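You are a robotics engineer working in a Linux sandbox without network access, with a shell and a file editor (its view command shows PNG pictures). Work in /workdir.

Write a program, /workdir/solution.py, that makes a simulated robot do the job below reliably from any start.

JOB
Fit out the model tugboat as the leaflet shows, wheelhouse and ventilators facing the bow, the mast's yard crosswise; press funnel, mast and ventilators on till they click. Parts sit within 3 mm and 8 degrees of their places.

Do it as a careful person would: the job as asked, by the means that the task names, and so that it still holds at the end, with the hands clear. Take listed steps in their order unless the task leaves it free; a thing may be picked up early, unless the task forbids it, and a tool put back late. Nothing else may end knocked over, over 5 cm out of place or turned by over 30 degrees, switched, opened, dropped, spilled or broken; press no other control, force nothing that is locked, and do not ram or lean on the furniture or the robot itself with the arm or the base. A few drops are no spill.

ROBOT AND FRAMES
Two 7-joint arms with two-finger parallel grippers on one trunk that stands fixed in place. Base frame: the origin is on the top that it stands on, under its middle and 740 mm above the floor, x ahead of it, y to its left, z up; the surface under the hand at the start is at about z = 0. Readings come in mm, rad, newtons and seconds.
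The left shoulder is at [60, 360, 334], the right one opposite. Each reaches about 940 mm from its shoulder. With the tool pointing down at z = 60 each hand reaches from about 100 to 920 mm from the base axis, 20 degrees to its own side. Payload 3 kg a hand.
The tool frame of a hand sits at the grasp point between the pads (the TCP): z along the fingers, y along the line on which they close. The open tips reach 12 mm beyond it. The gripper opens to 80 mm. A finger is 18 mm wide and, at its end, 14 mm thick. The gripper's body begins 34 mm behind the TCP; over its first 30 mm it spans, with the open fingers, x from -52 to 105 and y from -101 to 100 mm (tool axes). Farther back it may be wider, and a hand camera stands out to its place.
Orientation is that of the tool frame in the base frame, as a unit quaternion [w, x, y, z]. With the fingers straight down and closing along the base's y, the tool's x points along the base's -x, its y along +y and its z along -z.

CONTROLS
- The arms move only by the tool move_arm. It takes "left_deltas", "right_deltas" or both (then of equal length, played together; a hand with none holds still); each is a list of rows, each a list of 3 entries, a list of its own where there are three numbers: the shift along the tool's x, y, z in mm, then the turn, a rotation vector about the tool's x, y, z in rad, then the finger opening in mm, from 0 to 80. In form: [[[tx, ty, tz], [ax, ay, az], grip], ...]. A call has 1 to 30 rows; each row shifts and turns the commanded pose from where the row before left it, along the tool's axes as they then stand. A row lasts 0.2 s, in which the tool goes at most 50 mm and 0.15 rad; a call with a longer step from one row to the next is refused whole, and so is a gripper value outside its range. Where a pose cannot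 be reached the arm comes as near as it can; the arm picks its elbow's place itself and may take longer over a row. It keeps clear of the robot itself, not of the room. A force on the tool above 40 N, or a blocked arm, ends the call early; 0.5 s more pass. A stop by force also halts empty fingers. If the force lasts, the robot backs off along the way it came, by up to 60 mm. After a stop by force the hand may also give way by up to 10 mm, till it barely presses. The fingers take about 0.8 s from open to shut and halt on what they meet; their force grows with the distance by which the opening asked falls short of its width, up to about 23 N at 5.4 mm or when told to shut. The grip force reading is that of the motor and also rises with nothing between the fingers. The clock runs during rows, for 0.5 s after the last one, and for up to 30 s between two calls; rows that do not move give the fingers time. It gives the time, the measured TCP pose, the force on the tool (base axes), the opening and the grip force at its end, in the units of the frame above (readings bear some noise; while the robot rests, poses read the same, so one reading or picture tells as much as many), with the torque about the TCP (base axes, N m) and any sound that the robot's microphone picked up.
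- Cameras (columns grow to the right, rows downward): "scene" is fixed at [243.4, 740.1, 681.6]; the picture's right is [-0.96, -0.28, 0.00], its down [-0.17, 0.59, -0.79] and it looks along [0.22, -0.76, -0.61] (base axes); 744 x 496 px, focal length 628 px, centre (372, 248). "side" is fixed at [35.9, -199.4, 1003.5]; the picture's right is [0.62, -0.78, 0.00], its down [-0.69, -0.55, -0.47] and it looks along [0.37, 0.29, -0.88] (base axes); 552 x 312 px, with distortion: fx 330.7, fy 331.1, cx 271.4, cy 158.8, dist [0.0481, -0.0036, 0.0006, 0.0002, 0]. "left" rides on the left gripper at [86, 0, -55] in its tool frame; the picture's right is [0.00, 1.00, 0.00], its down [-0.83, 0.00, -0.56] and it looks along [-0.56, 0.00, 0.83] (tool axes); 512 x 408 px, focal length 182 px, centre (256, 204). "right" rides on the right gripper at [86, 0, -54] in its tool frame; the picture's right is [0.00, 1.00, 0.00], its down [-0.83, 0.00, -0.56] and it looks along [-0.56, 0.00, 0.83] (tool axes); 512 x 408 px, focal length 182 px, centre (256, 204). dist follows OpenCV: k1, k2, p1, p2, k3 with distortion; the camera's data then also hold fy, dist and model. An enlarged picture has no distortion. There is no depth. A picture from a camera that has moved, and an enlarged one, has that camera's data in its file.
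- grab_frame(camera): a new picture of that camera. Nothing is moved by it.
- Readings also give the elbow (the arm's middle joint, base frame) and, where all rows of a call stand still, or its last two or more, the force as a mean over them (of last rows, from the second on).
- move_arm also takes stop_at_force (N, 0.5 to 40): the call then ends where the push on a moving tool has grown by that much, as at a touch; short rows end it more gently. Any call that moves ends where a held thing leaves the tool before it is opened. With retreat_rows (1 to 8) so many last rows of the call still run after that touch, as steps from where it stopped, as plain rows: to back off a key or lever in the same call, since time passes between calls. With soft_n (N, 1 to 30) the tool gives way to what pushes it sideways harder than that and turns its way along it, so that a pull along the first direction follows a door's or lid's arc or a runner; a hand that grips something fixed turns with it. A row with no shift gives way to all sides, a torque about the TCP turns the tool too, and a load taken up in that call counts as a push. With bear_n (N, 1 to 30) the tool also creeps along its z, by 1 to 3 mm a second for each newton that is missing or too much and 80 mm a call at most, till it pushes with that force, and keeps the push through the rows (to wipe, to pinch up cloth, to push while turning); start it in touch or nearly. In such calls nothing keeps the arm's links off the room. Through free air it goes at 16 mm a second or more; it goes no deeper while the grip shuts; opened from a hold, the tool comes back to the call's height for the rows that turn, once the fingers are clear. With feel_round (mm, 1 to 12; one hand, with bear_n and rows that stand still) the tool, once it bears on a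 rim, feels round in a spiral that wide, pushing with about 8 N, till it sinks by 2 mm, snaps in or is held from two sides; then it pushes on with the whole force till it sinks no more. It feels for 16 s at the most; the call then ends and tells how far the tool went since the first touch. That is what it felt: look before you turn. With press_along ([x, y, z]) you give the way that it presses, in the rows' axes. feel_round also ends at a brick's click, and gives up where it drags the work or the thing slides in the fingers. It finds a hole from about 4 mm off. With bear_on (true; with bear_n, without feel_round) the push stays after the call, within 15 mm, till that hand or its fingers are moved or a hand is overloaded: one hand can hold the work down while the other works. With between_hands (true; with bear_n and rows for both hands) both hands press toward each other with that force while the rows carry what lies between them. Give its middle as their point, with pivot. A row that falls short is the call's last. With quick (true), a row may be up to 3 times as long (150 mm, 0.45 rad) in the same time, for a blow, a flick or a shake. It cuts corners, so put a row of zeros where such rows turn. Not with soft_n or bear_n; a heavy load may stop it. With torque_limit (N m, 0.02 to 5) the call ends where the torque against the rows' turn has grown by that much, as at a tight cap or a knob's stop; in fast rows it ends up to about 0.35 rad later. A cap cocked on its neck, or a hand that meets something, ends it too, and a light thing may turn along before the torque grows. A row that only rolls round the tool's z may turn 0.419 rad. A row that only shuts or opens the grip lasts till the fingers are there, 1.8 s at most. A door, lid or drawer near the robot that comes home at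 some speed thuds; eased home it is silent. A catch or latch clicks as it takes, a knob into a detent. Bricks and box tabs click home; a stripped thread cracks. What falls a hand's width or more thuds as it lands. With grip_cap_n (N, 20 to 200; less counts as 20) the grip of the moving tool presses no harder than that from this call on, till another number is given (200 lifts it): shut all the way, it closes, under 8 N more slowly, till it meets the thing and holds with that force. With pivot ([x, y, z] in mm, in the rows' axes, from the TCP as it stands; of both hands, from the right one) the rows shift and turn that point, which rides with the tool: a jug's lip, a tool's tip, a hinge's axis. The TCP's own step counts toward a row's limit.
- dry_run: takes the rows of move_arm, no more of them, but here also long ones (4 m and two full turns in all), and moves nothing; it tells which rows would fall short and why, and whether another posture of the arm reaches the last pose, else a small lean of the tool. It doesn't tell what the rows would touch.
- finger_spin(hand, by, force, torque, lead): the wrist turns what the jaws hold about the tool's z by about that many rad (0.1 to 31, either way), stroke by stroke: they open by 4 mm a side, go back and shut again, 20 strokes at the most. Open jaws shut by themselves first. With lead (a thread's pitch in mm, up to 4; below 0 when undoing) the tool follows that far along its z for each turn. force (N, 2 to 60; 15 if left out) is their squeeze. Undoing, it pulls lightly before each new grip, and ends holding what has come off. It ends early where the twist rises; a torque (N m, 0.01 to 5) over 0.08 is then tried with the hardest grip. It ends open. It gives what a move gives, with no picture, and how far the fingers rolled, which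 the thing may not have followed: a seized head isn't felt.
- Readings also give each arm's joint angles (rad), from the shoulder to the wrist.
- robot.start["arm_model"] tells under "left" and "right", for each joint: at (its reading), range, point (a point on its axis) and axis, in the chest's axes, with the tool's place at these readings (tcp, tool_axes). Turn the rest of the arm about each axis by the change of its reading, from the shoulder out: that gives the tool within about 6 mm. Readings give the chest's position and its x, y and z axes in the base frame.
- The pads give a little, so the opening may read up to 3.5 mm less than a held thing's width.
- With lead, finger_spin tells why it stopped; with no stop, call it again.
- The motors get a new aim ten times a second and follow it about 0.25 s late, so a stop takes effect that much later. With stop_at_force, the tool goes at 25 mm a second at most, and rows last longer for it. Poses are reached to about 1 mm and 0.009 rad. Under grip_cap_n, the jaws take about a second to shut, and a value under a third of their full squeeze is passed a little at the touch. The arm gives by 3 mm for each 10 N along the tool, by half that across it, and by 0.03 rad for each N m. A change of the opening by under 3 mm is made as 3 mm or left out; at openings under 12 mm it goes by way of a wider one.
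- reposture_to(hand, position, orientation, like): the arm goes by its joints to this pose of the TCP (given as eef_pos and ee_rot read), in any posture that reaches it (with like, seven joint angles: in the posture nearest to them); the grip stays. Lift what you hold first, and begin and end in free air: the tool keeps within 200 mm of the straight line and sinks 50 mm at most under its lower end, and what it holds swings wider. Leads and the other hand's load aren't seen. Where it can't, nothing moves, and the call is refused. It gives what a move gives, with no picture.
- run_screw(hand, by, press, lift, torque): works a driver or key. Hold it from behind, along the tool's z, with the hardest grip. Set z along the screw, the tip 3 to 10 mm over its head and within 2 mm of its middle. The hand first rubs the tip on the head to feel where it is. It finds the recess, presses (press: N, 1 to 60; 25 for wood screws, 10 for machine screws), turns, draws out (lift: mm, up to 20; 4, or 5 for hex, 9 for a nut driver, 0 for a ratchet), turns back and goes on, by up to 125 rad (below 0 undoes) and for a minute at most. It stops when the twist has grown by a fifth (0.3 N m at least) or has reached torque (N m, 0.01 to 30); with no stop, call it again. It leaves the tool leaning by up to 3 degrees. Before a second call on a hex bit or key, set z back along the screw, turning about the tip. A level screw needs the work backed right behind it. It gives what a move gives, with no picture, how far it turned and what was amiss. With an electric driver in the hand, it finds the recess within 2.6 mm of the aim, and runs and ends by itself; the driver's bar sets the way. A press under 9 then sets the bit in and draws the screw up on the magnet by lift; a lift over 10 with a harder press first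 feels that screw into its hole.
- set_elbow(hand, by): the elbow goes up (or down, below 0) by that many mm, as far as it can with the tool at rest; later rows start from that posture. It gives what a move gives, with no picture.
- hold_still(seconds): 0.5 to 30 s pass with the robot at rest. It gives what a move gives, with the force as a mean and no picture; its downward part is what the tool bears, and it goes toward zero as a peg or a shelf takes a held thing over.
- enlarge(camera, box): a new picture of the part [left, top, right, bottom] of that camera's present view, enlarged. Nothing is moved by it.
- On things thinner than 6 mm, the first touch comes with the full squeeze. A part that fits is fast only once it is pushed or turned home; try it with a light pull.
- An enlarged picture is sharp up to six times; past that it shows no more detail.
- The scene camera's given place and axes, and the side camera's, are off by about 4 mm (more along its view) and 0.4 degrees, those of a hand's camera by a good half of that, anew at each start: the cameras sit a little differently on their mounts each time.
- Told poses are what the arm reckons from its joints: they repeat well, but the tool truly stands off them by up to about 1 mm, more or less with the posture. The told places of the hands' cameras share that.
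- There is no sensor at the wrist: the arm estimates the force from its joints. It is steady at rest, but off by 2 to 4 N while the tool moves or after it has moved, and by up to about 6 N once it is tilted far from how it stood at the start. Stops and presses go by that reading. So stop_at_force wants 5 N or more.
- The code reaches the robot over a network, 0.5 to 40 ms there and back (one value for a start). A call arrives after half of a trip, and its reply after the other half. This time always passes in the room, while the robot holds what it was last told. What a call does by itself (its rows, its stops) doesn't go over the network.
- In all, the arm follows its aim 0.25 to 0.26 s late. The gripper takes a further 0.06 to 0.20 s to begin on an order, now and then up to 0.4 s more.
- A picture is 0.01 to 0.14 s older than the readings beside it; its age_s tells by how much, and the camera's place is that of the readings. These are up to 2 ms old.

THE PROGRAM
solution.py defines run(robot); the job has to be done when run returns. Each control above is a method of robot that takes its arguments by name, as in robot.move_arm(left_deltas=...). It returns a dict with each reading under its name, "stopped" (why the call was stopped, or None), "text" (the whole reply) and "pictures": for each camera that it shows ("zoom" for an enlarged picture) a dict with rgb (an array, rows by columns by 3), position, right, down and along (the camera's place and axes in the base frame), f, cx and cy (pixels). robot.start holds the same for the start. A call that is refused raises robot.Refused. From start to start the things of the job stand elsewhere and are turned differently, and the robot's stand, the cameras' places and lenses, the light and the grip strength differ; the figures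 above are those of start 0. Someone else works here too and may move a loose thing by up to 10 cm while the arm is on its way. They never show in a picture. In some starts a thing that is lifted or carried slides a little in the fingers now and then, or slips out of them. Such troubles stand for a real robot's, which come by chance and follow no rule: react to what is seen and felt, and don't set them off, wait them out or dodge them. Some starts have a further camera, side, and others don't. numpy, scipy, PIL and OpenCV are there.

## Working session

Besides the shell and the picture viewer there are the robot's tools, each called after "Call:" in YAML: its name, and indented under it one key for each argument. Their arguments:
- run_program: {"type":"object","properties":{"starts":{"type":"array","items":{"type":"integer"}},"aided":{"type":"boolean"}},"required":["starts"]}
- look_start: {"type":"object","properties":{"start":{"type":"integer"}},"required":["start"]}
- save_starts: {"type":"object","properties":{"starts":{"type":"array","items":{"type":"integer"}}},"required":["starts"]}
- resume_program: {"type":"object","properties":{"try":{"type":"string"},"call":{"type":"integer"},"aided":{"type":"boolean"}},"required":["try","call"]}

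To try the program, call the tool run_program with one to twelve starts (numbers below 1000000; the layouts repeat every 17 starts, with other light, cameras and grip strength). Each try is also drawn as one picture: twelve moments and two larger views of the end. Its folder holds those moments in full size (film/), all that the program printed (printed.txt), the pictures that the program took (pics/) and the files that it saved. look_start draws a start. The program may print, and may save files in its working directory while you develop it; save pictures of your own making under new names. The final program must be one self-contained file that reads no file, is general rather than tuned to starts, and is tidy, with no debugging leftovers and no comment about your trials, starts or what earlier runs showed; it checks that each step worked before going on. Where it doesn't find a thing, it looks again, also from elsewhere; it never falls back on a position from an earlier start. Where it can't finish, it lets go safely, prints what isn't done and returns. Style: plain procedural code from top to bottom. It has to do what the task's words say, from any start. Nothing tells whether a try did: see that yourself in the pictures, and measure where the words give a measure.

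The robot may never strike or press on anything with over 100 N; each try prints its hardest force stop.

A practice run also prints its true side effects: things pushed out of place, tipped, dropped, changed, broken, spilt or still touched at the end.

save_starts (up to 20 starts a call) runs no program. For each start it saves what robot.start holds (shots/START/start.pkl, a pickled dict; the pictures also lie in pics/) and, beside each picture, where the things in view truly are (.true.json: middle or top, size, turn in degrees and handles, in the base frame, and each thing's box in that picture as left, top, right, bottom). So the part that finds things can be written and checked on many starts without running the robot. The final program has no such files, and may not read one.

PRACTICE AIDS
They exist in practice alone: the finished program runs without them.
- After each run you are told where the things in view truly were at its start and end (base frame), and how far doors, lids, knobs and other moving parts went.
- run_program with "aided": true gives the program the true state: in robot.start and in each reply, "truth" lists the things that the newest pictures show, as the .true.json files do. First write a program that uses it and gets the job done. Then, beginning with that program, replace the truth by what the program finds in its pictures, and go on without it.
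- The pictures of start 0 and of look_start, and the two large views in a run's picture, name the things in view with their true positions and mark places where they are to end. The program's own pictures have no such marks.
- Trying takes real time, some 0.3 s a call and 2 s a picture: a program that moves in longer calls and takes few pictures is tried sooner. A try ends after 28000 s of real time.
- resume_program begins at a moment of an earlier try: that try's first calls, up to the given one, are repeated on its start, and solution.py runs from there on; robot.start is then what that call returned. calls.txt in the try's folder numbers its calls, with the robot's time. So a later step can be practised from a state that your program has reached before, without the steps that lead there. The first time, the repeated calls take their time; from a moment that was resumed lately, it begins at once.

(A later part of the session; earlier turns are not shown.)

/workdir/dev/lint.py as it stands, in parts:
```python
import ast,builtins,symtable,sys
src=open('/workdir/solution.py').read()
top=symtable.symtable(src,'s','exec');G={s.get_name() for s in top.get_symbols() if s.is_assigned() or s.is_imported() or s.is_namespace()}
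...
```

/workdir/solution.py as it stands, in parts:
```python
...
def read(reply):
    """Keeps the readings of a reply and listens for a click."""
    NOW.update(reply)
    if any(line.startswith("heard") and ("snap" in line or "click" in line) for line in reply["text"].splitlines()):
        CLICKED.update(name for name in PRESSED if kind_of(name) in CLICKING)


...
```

```bash
cd /workdir && sed -n 1540,1900p solution.py
```

```text
    score, held = match_in_hand(kind, held, view, (2, 1.5, 1, 0.6), 0.6)
    for attempt in range(5):
        rough = best_of(match_in_hand(kind, start, view, (4, 3, 2, 1), 2) for start in slides(kind, held, 8 if score > 0.75 else 30))[1]
        better, slid = match_in_hand(kind, rough, view, (1.5, 1, 0.6), 1)
        if better > score + 0.03 + 0.007 * gap_between(kind, held, slid):
            score, held = better, slid
        elif score > 0.65:
            break
    return score, held


def look_in_hand(robot, hand, name):
    """Notes how a part sits between the fingers now, unless the boat hides it; returns how sure that is and how far it has slid."""
    kind, before = kind_of(name), LOAD[name]
    shares = covered(kind, tool_pose(hand) @ before, tool_pose(hand), things(name))
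    if shares.sum() > 0.6:
        return 1, 0
    for margin in (10, 22, 10):
        last = LOAD[name]
        view = look(robot, hand, surround(SHAPES[kind], tool_pose(hand) @ last, margin))
        view["hands"] += [other for other, share in zip(things(name), shares) if share]
        score, LOAD[name] = find_in_hand(kind, last, view)
        if score > 0.55 and gap_between(kind, last, LOAD[name]) < 5:
            break
    return score, gap_between(kind, before, LOAD[name])


def sits_firm(robot, hand, name):
    """Whether a part is seen to sit between the fingers as it did before."""
    score, slid = look_in_hand(robot, hand, name)
    return score > 0.45 and slid < 3.5


def look_before_taking(robot, hand, name):
    """Notes the pose of a part as this hand sees it; returns the view."""
    kind, last = kind_of(name), PLACES[name]
    view = look(robot, hand, surround(SHAPES[kind], last, 20))
    pose, share = refit(SHAPES[kind], last, [view], things(name), leeway((3, 3, 0), (0, 0, 2)), AROUND)
    if share < (0.45 if agreement(kind, pose, [view], things(name)) > 0.2 else 0.7) or gap_between(kind, last, pose) > 8:
        raise Setback("it is no longer there")
    PLACES[name] = pose
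    return view


def reach_round(robot, hand, goal, opening):
    """Brings the fingers down round a part with that opening; False if they meet something well short of the goal."""
    if home_in(robot, hand, goal @ shift(0, 0, -28)):
        set_grip(robot, hand, opening)
        if not glide(robot, hand, goal, 2, stop_at_force=TOUCH):
            return True
    glide(robot, hand, tool_pose(hand) @ shift(0, 0, -1))
    return (inverse(tool_pose(hand)) @ goal)[2, 3] < 4


def take(robot, name, move):
    """Picks a part up, looking at it again on the way."""
    hand, grasp, shape = move["hand"], move["grasp"], SHAPES[kind_of(name)]
    TRIED.append(PLACES[name] @ grasp)
    set_grip(robot, hand, move["opening"])
    if not travel(robot, hand, move["posture"]):
        raise Setback("the arm does not get there")
    views = [look_before_taking(robot, hand, name)]
    if glide(robot, hand, PLACES[name] @ grasp @ shift(0, 0, -30), 4, stop_at_force=TOUCH):
        raise Setback("the fingers met something")
    views.append(look(robot, hand, surround(shape, PLACES[name], 8)))
    pose, share = fit(shape, PLACES[name], views, things(name), (2, 1.5, 1, 0.6), leeway((1, 1, 0.5), 1.5), 0.2)
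    if min(share, fit(shape, pose, views[1:], things(name), (0.6,), leeway(0.3, 0.3), 0.2)[1]) < 0.35:
        raise Setback("it is no longer there")
    PLACES[name] = pose
    narrower = (opening for opening in np.arange(move["width"] + 4, move["opening"])
                if distances(hand_body(opening, 70), carry(inverse(grasp), shape["dots"])).min() > 1.7)
    if not (reach_round(robot, hand, pose @ grasp, move["opening"]) or reach_round(robot, hand, pose @ grasp, next(narrower, move["opening"]))):
        raise Setback("the fingers met something")
    off = inverse(PLACES[name] @ grasp) @ tool_pose(hand)
    set_grip(robot, hand, 0)
    if not -5 < NOW[hand + "_finger_gap"] - move["width"] < 7:
        set_grip(robot, hand, move["opening"])
        raise Setback("it is not between the fingers as it should be")
    LOAD[name] = inverse(grasp @ shift(off[0, 3], 0, off[2, 3]) @ turn(Y, np.degrees(rotvec(off[:3, :3])[1])))
    glide(robot, hand, shift(0, 0, 60) @ tool_pose(hand), 8)
    look_in_hand(robot, hand, name)


def open_edges(hand, tool, name, seat):
    """The points on a carrier's edges near a seat that the camera sees past the held part."""
    carrier = carrier_of(name)
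    shape, others = SHAPES[carrier], things(name, carrier) + [(SHAPES[kind_of(name)], tool @ LOAD[name])]
    points = shape["edge"][visible_edges(shape, PLACES[carrier], view_from(hand, tool), others)]
    away = np.linalg.norm(points - seat[:3, 3], axis=1)
    return points[(away < 75) | (away.argsort().argsort() < 100)]


def look_at_seat(robot, hand, name, seat, views):
    """Adds a view of what a part is to go on, as far as the part leaves it open, and notes where that is."""
    points = carry(PLACES[carrier_of(name)], open_edges(hand, tool_pose(hand), name, seat))
    view = look(robot, hand, np.r_[points - 8, points + 8] if len(points) else None)
    held = view["tool"] @ LOAD[name]
    views.append(dict(view, hands=view["hands"] + [(SHAPES[kind_of(name)], held)] + riders(name, held)))
    if not find_carrier(carrier_of(name), name, views, AROUND[:1] if views[1:] else AROUND):
        FITTED.pop(carrier_of(name), None)
        raise Setback("the boat is not as it was seen")


def can_glide(hand, goal, margin):
    """Whether the arm can take the tool straight to a pose near by."""
    tools, surroundings = np.array([shift(*part * (goal - tool_pose(hand))[:3, 3]) @ tool_pose(hand) for part in (0.5, 1)]), scene(*LOAD)
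    postures, reached = solve(hand, tools, np.tile(posture_of(hand), (2, 1)), 14)
    return (reached.all() and np.isfinite(strain(hand, postures)).all() and arm_clearance(hand, postures, surroundings).min() > 15
            and all(tool_clearance(hand, tool, surroundings, margin) >= margin for tool in tools))


def line_up(robot, hand, name, seat):
    """From above a seat, looks at the boat and brings the held part just over its pegs; False if it slides or touches."""
    above, views = tool_pose(hand), []
    asides = [shift(*carry(turn(Z, angle), (60, 0, 10))) @ above for angle in range(0, 360, 45)]
    asides.sort(key=lambda tool: -(np.linalg.norm(open_edges(hand, tool, name, seat) - seat[:3, 3], axis=1) < 90).sum())
    for aside in islice((tool for tool in asides if can_glide(hand, tool, 12)), 1):
        glide(robot, hand, aside, 15)
        look_at_seat(robot, hand, name, seat, views)
        glide(robot, hand, above, 15)
    for rise in (18, 12):
        if not sits_firm(robot, hand, name):
            return False
        look_at_seat(robot, hand, name, seat, views)
        if not home_in(robot, hand, shift(0, 0, rise) @ PLACES[carrier_of(name)] @ seat @ inverse(LOAD[name])):
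            return False
    return True


def push_down(robot, hand, name, force, **options):
    """Presses straight down on a part with a force, unless it has clicked home, and eases off again."""
    if name not in CLICKED:
        rows, down = [[[0, 0, 0], [0, 0, 0], ARMS[hand]["grip"]]] * 12, -tool_pose(hand)[2, :3]
        stopped = act(robot.move_arm, **{hand + "_deltas": rows}, bear_n=force, press_along=down.tolist(), **options)
        if not stopped:  # the arm's aim stays as far below the tool as the arm has given way
            glide(robot, hand, shift(0, 0, force * (0.23 + 0.25 * down[2] ** 2)) @ tool_pose(hand))


def height_over(hand, goal):
    return (tool_pose(hand) - goal)[2, 3]


def press_on(robot, hand, name, seat):
    """Lowers the held part onto its pegs and presses it home; False if it stays up on them or has turned."""
    goal = seat @ inverse(LOAD[name])
    PRESSED.add(name)
    glide(robot, hand, shift(0, 0, -2) @ goal, 1.5, stop_at_force=TOUCH)
    if name not in CLICKED and not (sits_firm(robot, hand, name) and misfit(name, tool_pose(hand) @ LOAD[name])[1] < 5):
        return False
    if 1.5 < height_over(hand, goal) < 7:
        push_down(robot, hand, name, 14)
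    if height_over(hand, goal) > 4:
        push_down(robot, hand, name, 10, feel_round=3)
    for force in FORCES if kind_of(name) in CLICKING else ():
        if -3 < height_over(hand, goal) < 4:
            push_down(robot, hand, name, force)
    look_in_hand(robot, hand, name)
    return name in CLICKED or height_over(hand, seat @ inverse(LOAD[name])) < 3.5


def held_width(hand):
    return round(NOW[hand + "_finger_gap"] + 1)


def let_go(robot, hand, name, pose, height):
    """Opens the fingers round a part that now rests in a pose, rises to a height if the hand sank lower, and draws back."""
    LOAD.pop(name)
    note_place(name, pose)
    raised = shift(0, 0, max(1, height - tool_pose(hand)[2, 3])) @ tool_pose(hand)
    set_grip(robot, hand, min(80, best_opening(kind_of(name), pose, inverse(pose) @ raised, held_width(hand), scene(name))[0]))
    glide(robot, hand, raised, 5)
    draw_back(robot, hand, 50)


def carry_over(robot, hand, name, goals, slack):
    """Takes the held part over the first of the goals that leaves room for the hand, give or take slack; returns that goal."""
    surroundings = scene(name)
    usable = [goal for goal in goals if room_to_put(shift(0, 0, slack) @ goal @ inverse(LOAD[name]), held_width(hand), surroundings) > 0]
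    if not usable:
        raise Setback("it has slid too far in the fingers")
    ways = [way_down(goal @ inverse(LOAD[name])) for goal in usable[:40]]
    way = travel_to_best(robot, ways, 3.0 * (np.arange(len(ways)) > 0) + [view_cost(way[0]) for way in ways], [hand])[1]
    return way[0] @ LOAD[name]


def put_on(robot, hand, name, goal):
    """Carries the held part to its seat and puts it on."""
    carrier = carrier_of(name)
    seat = inverse(PLACES[carrier]) @ goal
    for _ in range(4):
        goal = carry_over(robot, hand, name, [PLACES[carrier] @ seat] + seats(name), 1.2)
        seat = inverse(PLACES[carrier]) @ goal
        if line_up(robot, hand, name, seat) and press_on(robot, hand, name, PLACES[carrier] @ seat):
            goal = PLACES[carrier] @ seat
            return let_go(robot, hand, name, goal, (goal @ inverse(LOAD[name]))[2, 3])
        glide(robot, hand, shift(0, 0, 35) @ tool_pose(hand), 3, stop_at_force=BUMP)
        look_in_hand(robot, hand, name)
    raise Setback("it does not go on")


def put_down(robot, hand, name, poses, slack=4):
    """Carries the held part to one of the poses in which it can rest and sets it down, from slack above at the most."""
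    for _ in range(3):
        pose = carry_over(robot, hand, name, poses, slack)
        if look_in_hand(robot, hand, name)[1] < 3.5:
            break
    goal = pose @ inverse(LOAD[name])
    if not glide(robot, hand, shift(0, 0, 10) @ goal, 8, stop_at_force=TOUCH):
        glide(robot, hand, shift(0, 0, -1.5) @ goal, 1.5, stop_at_force=6)
    let_go(robot, hand, name, pose, goal[2, 3] + slack)


def reach_with_tips(robot, name, ways, costs):
    """Brings the shut fingers down by the best of some ways; returns the hand and the way, as this hand sees it."""
    for hand in HANDS:
        opening = ARMS[hand]["grip"]
        set_grip(robot, hand, 0)
        if holding(hand):
            set_grip(robot, hand, max(opening, 30))
            raise Setback("the fingers are not clear")
    hand, way = travel_to_best(robot, ways, costs)
    TRIED.append(way[-2])
    last = PLACES[name]
    look_before_taking(robot, hand, name)
    way = [shift(*(PLACES[name] - last)[:3, 3]) @ tool for tool in way]
    if not glide(robot, hand, shift(0, 0, 5) @ way[-2], 3, stop_at_force=TOUCH):
        glide(robot, hand, shift(0, 0, -2) @ way[-2], 1, stop_at_force=5)
    return hand, way


def press_from_above(robot, name):
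    """Presses a part that stands on its peg home with the fingertips."""
    tools = list(fingertip_poses(carry(PLACES[name], (0, 0, SHAPES[kind_of(name)]["corners"][:, 2].max()))))
    PRESSED.add(name)
    hand, way = reach_with_tips(robot, name, [[tool, tool @ shift(0, 0, -70)] for tool, _ in tools], np.array([3 * cost for _, cost in tools]))
    for force in FORCES if -1.8 < height_over(hand, way[0]) < 4 else ():
        push_down(robot, hand, name, force)
    glide(robot, hand, shift(0, 0, 5) @ way[0])
    glide(robot, hand, way[1], 8)


def push_aside(robot, name):
    """Pushes a part into the open with the fingertips just above the ground."""
    hand, (end, start, _) = reach_with_tips(robot, name, *ways_to_push(name))
    step = (end - start)[:3, 3]
    if height_over(hand, start) < 3.5:
        glide(robot, hand, shift(0, 0, 1.5 if NOW["stopped"] else 5) @ tool_pose(hand))
        glide(robot, hand, shift(*step) @ tool_pose(hand), 3, stop_at_force=BUMP)
        glide(robot, hand, shift(*-5 * unit(step)) @ tool_pose(hand))
        PLACES[name] = shift(*0.6 * step) @ PLACES[name]
    draw_back(robot, hand, 70)
# ---------------------------------------------------------------- the job

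def free_hands(robot):
    """After a setback: sets a held part down, if it can where it was taken, and draws back from what is near."""
    for hand in HANDS:
        for name in list(LOAD) if holding(hand) else ():
            for slack in (4, 12, 30):
                with suppress(Setback, robot.Refused):
                    if LOAD:
                        put_down(robot, hand, name, [PLACES[name]] + stands(name)[0], slack)
            with suppress(Setback):
                if LOAD:
                    glide(robot, hand, shift(0, 0, -tool_pose(hand)[2, 3]) @ tool_pose(hand), 10, stop_at_force=6)
                    let_go(robot, hand, name, tool_pose(hand) @ LOAD[name], 0)
        if not parked(hand) and tool_clearance(hand, tool_pose(hand), scene(), 20) < 20:
            draw_back(robot, hand, 45)


def take_stock(robot):
    """Finds the boat and all loose parts anew."""
    loose = [name for name in PARTS if name not in FITTED]
    get_bearings(robot)
    for name in loose:
        PLACES.pop(name, None)
    find_parts(robot, loose)


def make_room(robot, name):
    """For a part that cannot be taken where it lies: moves a loose neighbour away, or else pushes the part itself."""
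    near = cKDTree(carry(PLACES[name], SHAPES[kind_of(name)]["dots"]))
    for other in [other for other in PARTS if other in PLACES and other not in (name, *FITTED)]:
        if near.query(carry(PLACES[other], SHAPES[kind_of(other)]["dots"]))[0].min() < 35 and inspect(robot, other):
            move = plan(other, PLACES[other], stands(other)[0], 3)
            if move:
                take(robot, other, move)
                return put_down(robot, move["hand"], other, [move["goal"]])
    push_aside(robot, name)


def advance(robot, name, attempt):
    """Does the next step with a part whose pose is known; True if it is in its place after that."""
    if name not in CLICKED and not in_place(name):
        move = next_move(name, attempt)
        if not move:
            make_room(robot, name)
            return False
        take(robot, name, move)
        if not move["final"]:
            put_down(robot, move["hand"], name, [move["goal"]])
            return False
        put_on(robot, move["hand"], name, move["goal"])
        view = look(robot, move["hand"], surround(SHAPES[kind_of(name)], PLACES[name], 35))
        if not sits_right(name, [view], AROUND[:1]) and name not in CLICKED:
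            return False
    if kind_of(name) in CLICKING and name not in CLICKED:
        press_from_above(robot, name)
    return name in CLICKED or kind_of(name) not in CLICKING


def fit_part(robot, name):
    """Works at a part till it sits in its place, looking anew before each step; True if it does."""
    setbacks, carrier = 0, carrier_of(name)
    TRIED.clear()
    FITTED.pop(name, None)
    for attempt in range(24):
        PRESSED.clear()
        try:
            if "hull" not in PLACES or setbacks == 4:
                setbacks = 0
                take_stock(robot)
            if not supported(name) and not fit_part(robot, carrier):
                break
            if name in PLACES:
                inspect(robot, name)
            find_parts(robot, [name])
            if name not in PLACES or advance(robot, name, attempt):
                break
        except (Setback, robot.Refused, np.linalg.LinAlgError) as setback:
            print(f"{name}: {setback}")
            setbacks += 1
            with suppress(Setback, robot.Refused):
                free_hands(robot)
    if name in PLACES and supported(name) and (name in CLICKED or in_place(name)):
        FITTED[name] = inverse(PLACES[carrier]) @ PLACES[name]
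    return name in FITTED


def run(robot):
    NOW.update(robot.start)
    for hand in HANDS:
        ARMS[hand] = dict(learn_joints(hand), **learn_camera(hand), grip=80)
    for name in PARTS:
        fit_part(robot, name)
    for name in PARTS:  # sees that what only sits on its pegs still does, and tries again with what is left
        if name not in FITTED or kind_of(name) not in CLICKING:
            fit_part(robot, name)
    for hand in HANDS:
        with suppress(Setback, robot.Refused):
            park(robot, hand)
    undone = [f"{name} is not in its place" for name in PARTS
              if not (name in FITTED and supported(name) and in_place(name, 6 if name in CLICKED else 3, 8))]
    undone += [f"{name} was not heard to click" for name in FITTED if kind_of(name) in CLICKING and name not in CLICKED]
    print("Not done: " + "; ".join(undone) if undone else "The tugboat is fitted out.")
```

```bash
cd /workdir && cat > build.sh <<'EOF'
#!/bin/bash
# build.sh [final]
cd /workdir
if [ "$1" = final ]; then cat src/*.py | grep -v '#DEV$' > solution.py; else cat src/*.py > solution.py; fi
python3 - <<'PY'
import re
s = open('/workdir/solution.py').read()
s = re.sub(r'\n+(# -{20,})', r'\n\n\n\1', s)
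s = re.sub(r'\n{4,}', '\n\n\n', s)
open('/workdir/solution.py', 'w').write(s.rstrip('\n') + '\n')
PY
python3 -m pyflakes solution.py 2>/dev/null; python3 -m py_compile solution.py; wc -l solution.py
EOF
./build.sh final && grep -n -B3 "^# -----" solution.py | head -70; cp solution.py dev/final_v1.py; awk 'length>140' solution.py | wc -l
```

```text
1901 solution.py
15-from scipy.spatial.transform import Rotation
16-
17-
18:# ---------------------------------------------------------------- poses
--
67-    return frame(rot, about - rot @ about + step[:3]) @ pose
68-
69-
70:# ---------------------------------------------------------------- solids made of convex pieces
--
143-                paint=skin[:, 6].astype(int), dots=np.r_[edges[:60 + len(edges) // 5, :3], skin[:len(skin) // 8, :3]])
144-
145-
146:# ---------------------------------------------------------------- the kit and the gripper
--
260-              vent=model(vent_pieces(), 1), mast=model(mast_pieces(), 1.2))
261-
262-
263:# ---------------------------------------------------------------- the room
--
361-    return model([(paint, np.unique(np.r_[points, points - sweep * Z], axis=0)) for paint, points in hand_pieces(gap)], 7)
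362-
363-
364:# ---------------------------------------------------------------- fitting a model to pictures
--
480-    return fit(shape, max(rough, key=lambda result: result[1])[0], views, others, (1.5, 1, 0.6), freedom, 0.2)
481-
482-
483:# ---------------------------------------------------------------- finding parts in pictures
--
744-    return all(np.linalg.norm(known[-1] - other) > 10 for other in known[:-1])
745-
746-
747:# ---------------------------------------------------------------- the arms
--
866-    return postures[best], costs[best]
867-
868-
869:# ---------------------------------------------------------------- moving
--
1032-    raise Setback("no arm gets there")
1033-
1034-
1035:# ---------------------------------------------------------------- looking
--
1271-                note_place(name, best_of(found)[1])
1272-
1273-
1274:# ---------------------------------------------------------------- choosing how to take a part and where to put it
--
1509-    return ways, np.array(costs)
1510-
1511-
1512:# ---------------------------------------------------------------- taking a part and putting it on
--
1796-    draw_back(robot, hand, 70)
1797-
1798-
1799:# ---------------------------------------------------------------- the job
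9
```

Call:
run_program:
  starts: [119,120,121,122,124,125,128,129,131,133,134,135]

```text
start 119: the program ran to its end; ended at 786 s after 559 calls; force stops 0; side effects: none; picture: runs/026_start119/film.png
truly, at the start (base frame, mm): deckhouse middle [242.0, 92.0, 27.0], turned 15.0 degrees; wheelhouse middle [288.0, -250.0, 34.0], turned 122.0 degrees; towing winch middle [446.0, -273.0, 24.0], turned 34.0 degrees; lifeboat middle [253.0, -137.0, 23.0], turned -148.0 degrees; funnel middle [406.0, 280.0, 20.0], turned 168.0 degrees; cowl ventilator middle [370.0, 265.0, 16.0], turned 126.0 degrees; cowl ventilator middle [256.0, 21.0, 16.0], turned 22.0 degrees; mast middle [237.0, -52.0, 14.0], turned -133.0 degrees; tugboat leaflet middle [614.0, 0.0, 133.0], turned -89.0 degrees; tugboat hull middle [410.0, -9.0, 47.0], turned -90.0 degrees; green project board middle [355.0, -9.0, 9.0], turned -90.0 degrees
truly, at the end (base frame, mm): deckhouse middle [410.0, 1.0, 93.0], turned -90.0 degrees; wheelhouse middle [411.0, 44.0, 126.0], turned -90.0 degrees; towing winch middle [410.0, -89.0, 90.0], turned 90.0 degrees; lifeboat middle [410.0, -131.0, 89.0], turned -90.0 degrees; funnel middle [410.0, -7.0, 135.0], turned 166.0 degrees; cowl ventilator middle [396.0, -47.0, 120.0], turned -90.0 degrees; cowl ventilator middle [426.0, -47.0, 120.0], turned -90.0 degrees; mast middle [410.0, 97.0, 135.0], turned 90.0 degrees
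The tugboat is fitted out.

start 120: the program ran to its end; ended at 1292 s after 815 calls; force stops 0; side effects: none; picture: runs/026_start120/film.png
truly, at the start (base frame, mm): deckhouse middle [307.0, 91.0, 27.0], turned -91.0 degrees; wheelhouse middle [198.0, 46.0, 30.0], turned 132.0 degrees; towing winch middle [508.0, -227.0, 20.0], turned 76.0 degrees; lifeboat middle [258.0, -167.0, 23.0], turned 30.0 degrees; funnel middle [335.0, 311.0, 23.0], turned -35.0 degrees; cowl ventilator middle [302.0, 215.0, 16.0], turned -140.0 degrees; cowl ventilator middle [438.0, 305.0, 16.0], turned -165.0 degrees; mast middle [395.0, -195.0, 14.0], turned 30.0 degrees; tugboat leaflet middle [619.0, 54.0, 133.0], turned -87.0 degrees; tugboat hull middle [410.0, 41.0, 47.0], turned -90.0 degrees; green project board middle [355.0, 41.0, 9.0], turned -90.0 degrees
truly, at the end (base frame, mm): deckhouse middle [410.0, 52.0, 93.0], turned -90.0 degrees; wheelhouse middle [410.0, 95.0, 126.0], turned -90.0 degrees; towing winch middle [411.0, -38.0, 90.0], turned 90.0 degrees; lifeboat middle [411.0, -81.0, 89.0], turned -90.0 degrees; funnel middle [410.0, 44.0, 135.0], turned -41.0 degrees; cowl ventilator middle [426.0, 3.0, 120.0], turned -92.0 degrees; cowl ventilator middle [396.0, 3.0, 120.0], turned -90.0 degrees; mast middle [410.0, 147.0, 135.0], turned 90.0 degrees
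vent 2: it has left the fingers
vent 2: it has slid too far in the fingers
lifeboat: it has slid too far in the fingers
The tugboat is fitted out.

start 121: the program ran to its end; ended at 1211 s after 763 calls; force stops 0; side effects: none; picture: runs/026_start121/film.png
truly, at the start (base frame, mm): deckhouse middle [203.0, 52.0, 27.0], turned 106.0 degrees; wheelhouse middle [231.0, -229.0, 34.0], turned -162.0 degrees; towing winch middle [276.0, -129.0, 24.0], turned 75.0 degrees; lifeboat middle [226.0, -304.0, 23.0], turned -44.0 degrees; funnel middle [287.0, 195.0, 23.0], turned 24.0 degrees; cowl ventilator middle [277.0, -14.0, 16.0], turned -129.0 degrees; cowl ventilator middle [286.0, 47.0, 16.0], turned 0.0 degrees; mast middle [287.0, -308.0, 14.0], turned -96.0 degrees; tugboat leaflet middle [560.0, -102.0, 133.0], turned -91.0 degrees; tugboat hull middle [360.0, -59.0, 47.0], turned -90.0 degrees; green project board middle [305.0, -59.0, 9.0], turned -90.0 degrees
truly, at the end (base frame, mm): deckhouse middle [360.0, -49.0, 93.0], turned -90.0 degrees; wheelhouse middle [361.0, -5.0, 126.0], turned -90.0 degrees; towing winch middle [360.0, -139.0, 90.0], turned 90.0 degrees; lifeboat middle [361.0, -181.0, 89.0], turned -90.0 degrees; funnel middle [360.0, -57.0, 135.0], turned -164.0 degrees; cowl ventilator middle [375.0, -97.0, 120.0], turned -90.0 degrees; cowl ventilator middle [345.0, -97.0, 120.0], turned -90.0 degrees; mast middle [360.0, 47.0, 135.0], turned 90.0 degrees
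vent 2: it is no longer there
The tugboat is fitted out.

start 122: the program ran to its end; ended at 3786 s after 1629 calls; force stops 0; side effects: none; picture: runs/026_start122/film.png
truly, at the start (base frame, mm): deckhouse middle [205.0, 221.0, 25.0], turned -108.0 degrees; wheelhouse middle [229.0, -58.0, 34.0], turned -39.0 degrees; towing winch middle [286.0, -212.0, 24.0], turned 138.0 degrees; lifeboat middle [306.0, -39.0, 23.0], turned 47.0 degrees; funnel middle [330.0, 175.0, 23.0], turned -84.0 degrees; cowl ventilator middle [174.0, 138.0, 7.0], turned 2.0 degrees; cowl ventilator middle [285.0, 97.0, 16.0], turned -151.0 degrees; mast middle [233.0, -232.0, 14.0], turned 118.0 degrees; tugboat leaflet middle [615.0, -29.0, 133.0], turned -89.0 degrees; tugboat hull middle [410.0, -9.0, 47.0], turned -90.0 degrees; green project board middle [355.0, -9.0, 9.0], turned -90.0 degrees
truly, at the end (base frame, mm): deckhouse middle [411.0, 1.0, 93.0], turned -90.0 degrees; wheelhouse middle [411.0, 45.0, 126.0], turned -90.0 degrees; towing winch middle [410.0, -89.0, 90.0], turned 90.0 degrees; lifeboat middle [410.0, -131.0, 89.0], turned -89.0 degrees; funnel middle [411.0, -7.0, 135.0], turned -88.0 degrees; cowl ventilator middle [407.0, -149.0, 82.0], turned 73.0 degrees; cowl ventilator middle [425.0, -47.0, 120.0], turned -90.0 degrees; mast middle [410.0, 97.0, 135.0], turned 90.0 degrees
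vent 2: no arm gets there
vent 2: no arm gets there
vent 2: no arm gets there
vent 2: no arm gets there
vent 2: no arm gets there
vent 2: no arm gets there
vent 2: no arm gets there
vent 2: no arm gets there
vent 2: no arm gets there
vent 2: no arm gets there
vent 2: no arm gets there
vent 2: no arm gets there
vent 2: no arm gets there
vent 2: no arm gets there
vent 2: no arm gets there
vent 2: no arm gets there
vent 2: no arm gets there
vent 2: no arm gets there
vent 2: no arm gets there
vent 2: no arm gets there
vent 2: no arm gets there
vent 2: no arm gets there
vent 2: no arm gets there
vent 2: no arm gets there
vent 2: no arm gets there
vent 2: no arm gets there
vent 2: no arm gets there
vent 2: no arm gets there
vent 2: no arm gets there
vent 2: no arm gets there
vent 2: no arm gets there
vent 2: no arm gets there
vent 2: no arm gets there
vent 2: no arm gets there
vent 2: no arm gets there
vent 2: no arm gets there
vent 2: no arm gets there
vent 2: no arm gets there
vent 2: no arm gets there
vent 2: no arm gets there
vent 2: no arm gets there
vent 2: no arm gets there
vent 2: no arm gets there
vent 2: no arm gets there
vent 2: no arm gets there
vent 2: no arm gets there
vent 2: no arm gets there
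Not done: vent 2 is not in its place

start 124: the program ran to its end; ended at 1720 s after 1032 calls; force stops 0; side effects: none; picture: runs/026_start124/film.png
truly, at the start (base frame, mm): deckhouse middle [162.0, 124.0, 25.0], turned 24.0 degrees; wheelhouse middle [179.0, -144.0, 34.0], turned 95.0 degrees; towing winch middle [253.0, -113.0, 24.0], turned -65.0 degrees; lifeboat middle [283.0, -421.0, 23.0], turned 88.0 degrees; funnel middle [440.0, 61.0, 23.0], turned -160.0 degrees; cowl ventilator middle [335.0, 104.0, 16.0], turned -116.0 degrees; cowl ventilator middle [385.0, 109.0, 16.0], turned 122.0 degrees; mast middle [243.0, -378.0, 14.0], turned 31.0 degrees; tugboat leaflet middle [575.0, -159.0, 133.0], turned -90.0 degrees; tugboat hull middle [360.0, -159.0, 47.0], turned -90.0 degrees; green project board middle [305.0, -159.0, 9.0], turned -90.0 degrees
truly, at the end (base frame, mm): deckhouse middle [361.0, -149.0, 93.0], turned -90.0 degrees; wheelhouse middle [361.0, -106.0, 126.0], turned -90.0 degrees; towing winch middle [361.0, -239.0, 90.0], turned -90.0 degrees; lifeboat middle [361.0, -281.0, 89.0], turned -90.0 degrees; funnel middle [361.0, -157.0, 135.0], turned -100.0 degrees; cowl ventilator middle [346.0, -197.0, 120.0], turned -90.0 degrees; cowl ventilator middle [376.0, -197.0, 120.0], turned -90.0 degrees; mast middle [360.0, -53.0, 135.0], turned 90.0 degrees
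mast: it has left the fingers
The tugboat is fitted out.

start 125: the program ran to its end; ended at 1029 s after 668 calls; force stops 0; side effects: none; picture: runs/026_start125/film.png
truly, at the start (base frame, mm): deckhouse middle [247.0, 72.0, 27.0], turned -179.0 degrees; wheelhouse middle [312.0, -71.0, 34.0], turned 83.0 degrees; towing winch middle [243.0, -233.0, 24.0], turned 111.0 degrees; lifeboat middle [197.0, -171.0, 10.0], turned 172.0 degrees; funnel middle [314.0, 173.0, 23.0], turned -52.0 degrees; cowl ventilator middle [518.0, 292.0, 7.0], turned -113.0 degrees; cowl ventilator middle [279.0, 276.0, 12.0], turned 90.0 degrees; mast middle [474.0, -268.0, 13.0], turned -97.0 degrees; tugboat leaflet middle [624.0, 5.0, 133.0], turned -91.0 degrees; tugboat hull middle [410.0, -9.0, 47.0], turned -90.0 degrees; green project board middle [355.0, -9.0, 9.0], turned -90.0 degrees
truly, at the end (base frame, mm): deckhouse middle [410.0, 1.0, 93.0], turned -90.0 degrees; wheelhouse middle [410.0, 44.0, 126.0], turned -90.0 degrees; towing winch middle [410.0, -89.0, 90.0], turned -90.0 degrees; lifeboat middle [410.0, -131.0, 89.0], turned -90.0 degrees; funnel middle [410.0, -7.0, 135.0], turned -177.0 degrees; cowl ventilator middle [425.0, -47.0, 120.0], turned -91.0 degrees; cowl ventilator middle [395.0, -47.0, 120.0], turned -90.0 degrees; mast middle [410.0, 97.0, 135.0], turned 90.0 degrees
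The tugboat is fitted out.

start 128: the program ran to its end; ended at 1482 s after 926 calls; force stops 0; side effects: none; picture: runs/026_start128/film.png
truly, at the start (base frame, mm): deckhouse middle [175.0, 59.0, 27.0], turned 141.0 degrees; wheelhouse middle [262.0, 171.0, 34.0], turned -50.0 degrees; towing winch middle [273.0, 36.0, 24.0], turned 20.0 degrees; lifeboat middle [181.0, -170.0, 23.0], turned 99.0 degrees; funnel middle [177.0, 256.0, 23.0], turned -76.0 degrees; cowl ventilator middle [277.0, -11.0, 16.0], turned 129.0 degrees; cowl ventilator middle [154.0, 203.0, 12.0], turned 180.0 degrees; mast middle [250.0, -195.0, 14.0], turned -70.0 degrees; tugboat leaflet middle [569.0, -37.0, 133.0], turned -93.0 degrees; tugboat hull middle [360.0, -9.0, 47.0], turned -90.0 degrees; green project board middle [305.0, -9.0, 9.0], turned -90.0 degrees
truly, at the end (base frame, mm): deckhouse middle [361.0, 1.0, 93.0], turned -90.0 degrees; wheelhouse middle [361.0, 44.0, 126.0], turned -90.0 degrees; towing winch middle [361.0, -89.0, 90.0], turned 91.0 degrees; lifeboat middle [360.0, -131.0, 89.0], turned -90.0 degrees; funnel middle [361.0, -7.0, 135.0], turned 63.0 degrees; cowl ventilator middle [346.0, -47.0, 120.0], turned -90.0 degrees; cowl ventilator middle [376.0, -47.0, 120.0], turned -90.0 degrees; mast middle [360.0, 97.0, 135.0], turned 90.0 degrees
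The tugboat is fitted out.

start 129: the program ran to its end; ended at 1198 s after 1048 calls; force stops 0; side effects: none; picture: runs/026_start129/film.png
truly, at the start (base frame, mm): deckhouse middle [258.0, 117.0, 27.0], turned -51.0 degrees; wheelhouse middle [298.0, -89.0, 34.0], turned 109.0 degrees; towing winch middle [534.0, -255.0, 11.0], turned 23.0 degrees; lifeboat middle [256.0, -188.0, 23.0], turned -97.0 degrees; funnel middle [407.0, 220.0, 23.0], turned -66.0 degrees; cowl ventilator middle [473.0, 242.0, 16.0], turned -5.0 degrees; cowl ventilator middle [303.0, 256.0, 16.0], turned 123.0 degrees; mast middle [210.0, -99.0, 11.0], turned 177.0 degrees; tugboat leaflet middle [619.0, 33.0, 133.0], turned -87.0 degrees; tugboat hull middle [410.0, -9.0, 47.0], turned -90.0 degrees; green project board middle [355.0, -9.0, 9.0], turned -90.0 degrees
truly, at the end (base frame, mm): deckhouse middle [410.0, 1.0, 93.0], turned -90.0 degrees; wheelhouse middle [409.0, 45.0, 126.0], turned -90.0 degrees; towing winch middle [534.0, -255.0, 11.0], turned 23.0 degrees; lifeboat middle [256.0, -188.0, 23.0], turned -97.0 degrees; funnel middle [357.0, 169.0, 23.0], turned 129.0 degrees; cowl ventilator middle [473.0, 242.0, 16.0], turned -5.0 degrees; cowl ventilator middle [303.0, 256.0, 16.0], turned 123.0 degrees; mast middle [210.0, -99.0, 11.0], turned 177.0 degrees; tugboat hull middle [410.0, -9.0, 47.0], turned -90.0 degrees; green project board middle [355.0, -9.0, 9.0], turned -90.0 degrees; tugboat leaflet middle [619.0, 33.0, 133.0], turned -87.0 degrees
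 number from 0 to 80
winch: 82.0 is not a number from 0 to 80
winch: 82.0 is not a number from 0 to 80
winch: 82.0 is not a number from 0 to 80
winch: 82.0 is not a number from 0 to 80
winch: 82.0 is not a number from 0 to 80
winch: 82.0 is not a number from 0 to 80
winch: 82.0 is not a number from 0 to 80
lifeboat: 82.0 is not a number from 0 to 80
lifeboat: 82.0 is not a number from 0 to 80
lifeboat: 82.0 is not a number from 0 to 80
lifeboat: 82.0 is not a number from 0 to 80
lifeboat: 82.0 is not a number from 0 to 80
lifeboat: 82.0 is not a number from 0 to 80
lifeboat: 82.0 is not a number from 0 to 80
lifeboat: 82.0 is not a number from 0 to 80
lifeboat: 82.0 is not a number from 0 to 80
lifeboat: 82.0 is not a number from 0 to 80
lifeboat: 82.0 is not a number from 0 to 80
lifeboat: 82.0 is not a number from 0 to 80
lifeboat: 82.0 is not a number from 0 to 80
lifeboat: 82.0 is not a number from 0 to 80
lifeboat: 82.0 is not a number from 0 to 80
lifeboat: 82.0 is not a number from 0 to 80
lifeboat: 82.0 is not a number from 0 to 80
lifeboat: 82.0 is not a number from 0 to 80
lifeboat: 82.0 is not a number from 0 to 80
lifeboat: 82.0 is not a number from 0 to 80
lifeboat: 82.0 is not a number from 0 to 80
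lifeboat: 82.0 is not a number from 0 to 80
lifeboat: 82.0 is not a number from 0 to 80
lifeboat: 82.0 is not a number from 0 to 80
mast: 82.0 is not a number from 0 to 80
mast: 82.0 is not a number from 0 to 80
mast: 82.0 is not a number from 0 to 80
mast: 82.0 is not a number from 0 to 80
mast: 82.0 is not a number from 0 to 80
mast: 82.0 is not a number from 0 to 80
mast: 82.0 is not a number from 0 to 80
mast: 82.0 is not a number from 0 to 80
mast: 82.0 is not a number from 0 to 80
mast: 82.0 is not a number from 0 to 80
mast: 82.0 is not a number from 0 to 80
mast: 82.0 is not a number from 0 to 80
mast: 82.0 is not a number from 0 to 80
mast: 82.0 is not a number from 0 to 80
mast: 82.0 is not a number from 0 to 80
mast: 82.0 is not a number from 0 to 80
mast: 82.0 is not a number from 0 to 80
mast: 82.0 is not a number from 0 to 80
mast: 82.0 is not a number from 0 to 80
mast: 82.0 is not a number from 0 to 80
mast: 82.0 is not a number from 0 to 80
mast: 82.0 is not a number from 0 to 80
mast: 82.0 is not a number from 0 to 80
mast: 82.0 is not a number from 0 to 80
Not done: funnel is not in its place; vent 1 is not in its place; vent 2 is not in its place; winch is not in its place; lifeboat is not in its place; mast is not in its place

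start 131: the program ran to its end; ended at 2111 s after 1157 calls; force stops 1, the hardest at 40 N; side effects: none; picture: runs/026_start131/film.png
truly, at the start (base frame, mm): deckhouse middle [130.0, 84.0, 27.0], turned -129.0 degrees; wheelhouse middle [99.0, -65.0, 30.0], turned -128.0 degrees; towing winch middle [244.0, -276.0, 24.0], turned 98.0 degrees; lifeboat middle [193.0, -184.0, 23.0], turned 16.0 degrees; funnel middle [224.0, 212.0, 23.0], turned -81.0 degrees; cowl ventilator middle [235.0, 260.0, 16.0], turned 142.0 degrees; cowl ventilator middle [269.0, 286.0, 7.0], turned 101.0 degrees; mast middle [117.0, -172.0, 12.0], turned -116.0 degrees; tugboat leaflet middle [519.0, 10.0, 133.0], turned -87.0 degrees; tugboat hull middle [310.0, -9.0, 47.0], turned -90.0 degrees
truly, at the end (base frame, mm): deckhouse middle [310.0, 1.0, 93.0], turned -90.0 degrees; wheelhouse middle [311.0, 45.0, 126.0], turned -90.0 degrees; towing winch middle [311.0, -89.0, 90.0], turned -89.0 degrees; lifeboat middle [310.0, -131.0, 89.0], turned -90.0 degrees; funnel middle [310.0, -7.0, 135.0], turned -146.0 degrees; cowl ventilator middle [326.0, -47.0, 120.0], turned -90.0 degrees; cowl ventilator middle [296.0, -47.0, 120.0], turned -90.0 degrees; mast middle [310.0, 97.0, 135.0], turned 89.0 degrees
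funnel: it is no longer there
vent 2: it has slid too far in the fingers
vent 2: it has slid too far in the fingers
vent 2: it has slid too far in the fingers
vent 2: it has slid too far in the fingers
vent 2: it has slid too far in the fingers
The tugboat is fitted out.

start 133: the program ran to its end; ended at 929 s after 609 calls; force stops 0; side effects: none; picture: runs/026_start133/film.png
truly, at the start (base frame, mm): deckhouse middle [232.0, 69.0, 27.0], turned 116.0 degrees; wheelhouse middle [196.0, -65.0, 34.0], turned -121.0 degrees; towing winch middle [258.0, -200.0, 24.0], turned -156.0 degrees; lifeboat middle [185.0, -220.0, 23.0], turned 36.0 degrees; funnel middle [379.0, 198.0, 23.0], turned -135.0 degrees; cowl ventilator middle [429.0, 161.0, 16.0], turned 76.0 degrees; cowl ventilator middle [297.0, 234.0, 7.0], turned 51.0 degrees; mast middle [449.0, -318.0, 12.0], turned -43.0 degrees; tugboat leaflet middle [575.0, -59.0, 133.0], turned -90.0 degrees; tugboat hull middle [360.0, -59.0, 47.0], turned -90.0 degrees
truly, at the end (base frame, mm): deckhouse middle [360.0, -49.0, 93.0], turned -90.0 degrees; wheelhouse middle [361.0, -6.0, 126.0], turned -90.0 degrees; towing winch middle [360.0, -139.0, 90.0], turned 90.0 degrees; lifeboat middle [360.0, -181.0, 89.0], turned -90.0 degrees; funnel middle [360.0, -57.0, 135.0], turned -95.0 degrees; cowl ventilator middle [375.0, -97.0, 120.0], turned -90.0 degrees; cowl ventilator middle [345.0, -97.0, 120.0], turned -90.0 degrees; mast middle [360.0, 47.0, 135.0], turned 90.0 degrees
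The tugboat is fitted out.

start 134: the program ran to its end; ended at 704 s after 617 calls; force stops 0; side effects: none; picture: runs/026_start134/film.png
truly, at the start (base frame, mm): deckhouse middle [219.0, 68.0, 27.0], turned 9.0 degrees; wheelhouse middle [265.0, -39.0, 34.0], turned -89.0 degrees; towing winch middle [152.0, -169.0, 21.0], turned 123.0 degrees; lifeboat middle [224.0, -116.0, 23.0], turned 98.0 degrees; funnel middle [377.0, 225.0, 23.0], turned -11.0 degrees; cowl ventilator middle [235.0, 134.0, 16.0], turned 130.0 degrees; cowl ventilator middle [209.0, 182.0, 16.0], turned -55.0 degrees; mast middle [359.0, -242.0, 14.0], turned 34.0 degrees; tugboat leaflet middle [569.0, 55.0, 133.0], turned -90.0 degrees; tugboat hull middle [360.0, -9.0, 47.0], turned -90.0 degrees; green project board middle [305.0, -9.0, 9.0], turned -90.0 degrees
truly, at the end (base frame, mm): deckhouse middle [360.0, 1.0, 93.0], turned -90.0 degrees; wheelhouse middle [360.0, 44.0, 126.0], turned -90.0 degrees; towing winch middle [152.0, -169.0, 21.0], turned 123.0 degrees; lifeboat middle [224.0, -116.0, 23.0], turned 98.0 degrees; funnel middle [377.0, 225.0, 23.0], turned -11.0 degrees; cowl ventilator middle [235.0, 134.0, 16.0], turned 130.0 degrees; cowl ventilator middle [209.0, 182.0, 16.0], turned -55.0 degrees; mast middle [359.0, -242.0, 14.0], turned 34.0 degrees; tugboat hull middle [360.0, -9.0, 47.0], turned -90.0 degrees; tugboat leaflet middle [569.0, 55.0, 133.0], turned -90.0 degrees; green project board middle [305.0, -9.0, 9.0], turned -90.0 degrees
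 number from 0 to 80
winch: 82.0 is not a number from 0 to 80
winch: 82.0 is not a number from 0 to 80
winch: 82.0 is not a number from 0 to 80
winch: 82.0 is not a number from 0 to 80
winch: 82.0 is not a number from 0 to 80
winch: 82.0 is not a number from 0 to 80
winch: 82.0 is not a number from 0 to 80
lifeboat: 82.0 is not a number from 0 to 80
lifeboat: 82.0 is not a number from 0 to 80
lifeboat: 82.0 is not a number from 0 to 80
lifeboat: 82.0 is not a number from 0 to 80
lifeboat: 82.0 is not a number from 0 to 80
lifeboat: 82.0 is not a number from 0 to 80
lifeboat: 82.0 is not a number from 0 to 80
lifeboat: 82.0 is not a number from 0 to 80
lifeboat: 82.0 is not a number from 0 to 80
lifeboat: 82.0 is not a number from 0 to 80
lifeboat: 82.0 is not a number from 0 to 80
lifeboat: 82.0 is not a number from 0 to 80
lifeboat: 82.0 is not a number from 0 to 80
lifeboat: 82.0 is not a number from 0 to 80
lifeboat: 82.0 is not a number from 0 to 80
lifeboat: 82.0 is not a number from 0 to 80
lifeboat: 82.0 is not a number from 0 to 80
lifeboat: 82.0 is not a number from 0 to 80
lifeboat: 82.0 is not a number from 0 to 80
lifeboat: 82.0 is not a number from 0 to 80
lifeboat: 82.0 is not a number from 0 to 80
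lifeboat: 82.0 is not a number from 0 to 80
lifeboat: 82.0 is not a number from 0 to 80
lifeboat: 82.0 is not a number from 0 to 80
mast: 82.0 is not a number from 0 to 80
mast: 82.0 is not a number from 0 to 80
mast: 82.0 is not a number from 0 to 80
mast: 82.0 is not a number from 0 to 80
mast: 82.0 is not a number from 0 to 80
mast: 82.0 is not a number from 0 to 80
mast: 82.0 is not a number from 0 to 80
mast: 82.0 is not a number from 0 to 80
mast: 82.0 is not a number from 0 to 80
mast: 82.0 is not a number from 0 to 80
mast: 82.0 is not a number from 0 to 80
mast: 82.0 is not a number from 0 to 80
mast: 82.0 is not a number from 0 to 80
mast: 82.0 is not a number from 0 to 80
mast: 82.0 is not a number from 0 to 80
mast: 82.0 is not a number from 0 to 80
mast: 82.0 is not a number from 0 to 80
mast: 82.0 is not a number from 0 to 80
mast: 82.0 is not a number from 0 to 80
mast: 82.0 is not a number from 0 to 80
mast: 82.0 is not a number from 0 to 80
mast: 82.0 is not a number from 0 to 80
mast: 82.0 is not a number from 0 to 80
mast: 82.0 is not a number from 0 to 80
Not done: funnel is not in its place; vent 1 is not in its place; vent 2 is not in its place; winch is not in its place; lifeboat is not in its place; mast is not in its place

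start 135: the program ran to its end; ended at 1366 s after 910 calls; force stops 1, the hardest at 40 N; side effects: none; picture: runs/026_start135/film.png
truly, at the start (base frame, mm): deckhouse middle [209.0, 145.0, 26.0], turned 132.0 degrees; wheelhouse middle [412.0, -184.0, 34.0], turned 32.0 degrees; towing winch middle [179.0, 55.0, 11.0], turned -24.0 degrees; lifeboat middle [304.0, -188.0, 23.0], turned 177.0 degrees; funnel middle [258.0, 294.0, 23.0], turned -32.0 degrees; cowl ventilator middle [303.0, 262.0, 16.0], turned 21.0 degrees; cowl ventilator middle [404.0, 284.0, 16.0], turned 22.0 degrees; mast middle [475.0, -239.0, 12.0], turned -158.0 degrees; tugboat leaflet middle [630.0, 71.0, 133.0], turned -89.0 degrees; tugboat hull middle [410.0, 41.0, 47.0], turned -90.0 degrees; green project board middle [355.0, 41.0, 9.0], turned -90.0 degrees
truly, at the end (base frame, mm): deckhouse middle [411.0, 51.0, 93.0], turned -90.0 degrees; wheelhouse middle [410.0, 94.0, 126.0], turned -90.0 degrees; towing winch middle [411.0, -39.0, 90.0], turned -90.0 degrees; lifeboat middle [411.0, -81.0, 89.0], turned -90.0 degrees; funnel middle [411.0, 43.0, 135.0], turned -36.0 degrees; cowl ventilator middle [396.0, 2.0, 120.0], turned -90.0 degrees; cowl ventilator middle [426.0, 3.0, 120.0], turned -89.0 degrees; mast middle [410.0, 147.0, 135.0], turned 89.0 degrees
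vent 1: it has left the fingers
winch: it has left the fingers
winch: it has left the fingers
The tugboat is fitted out.
```

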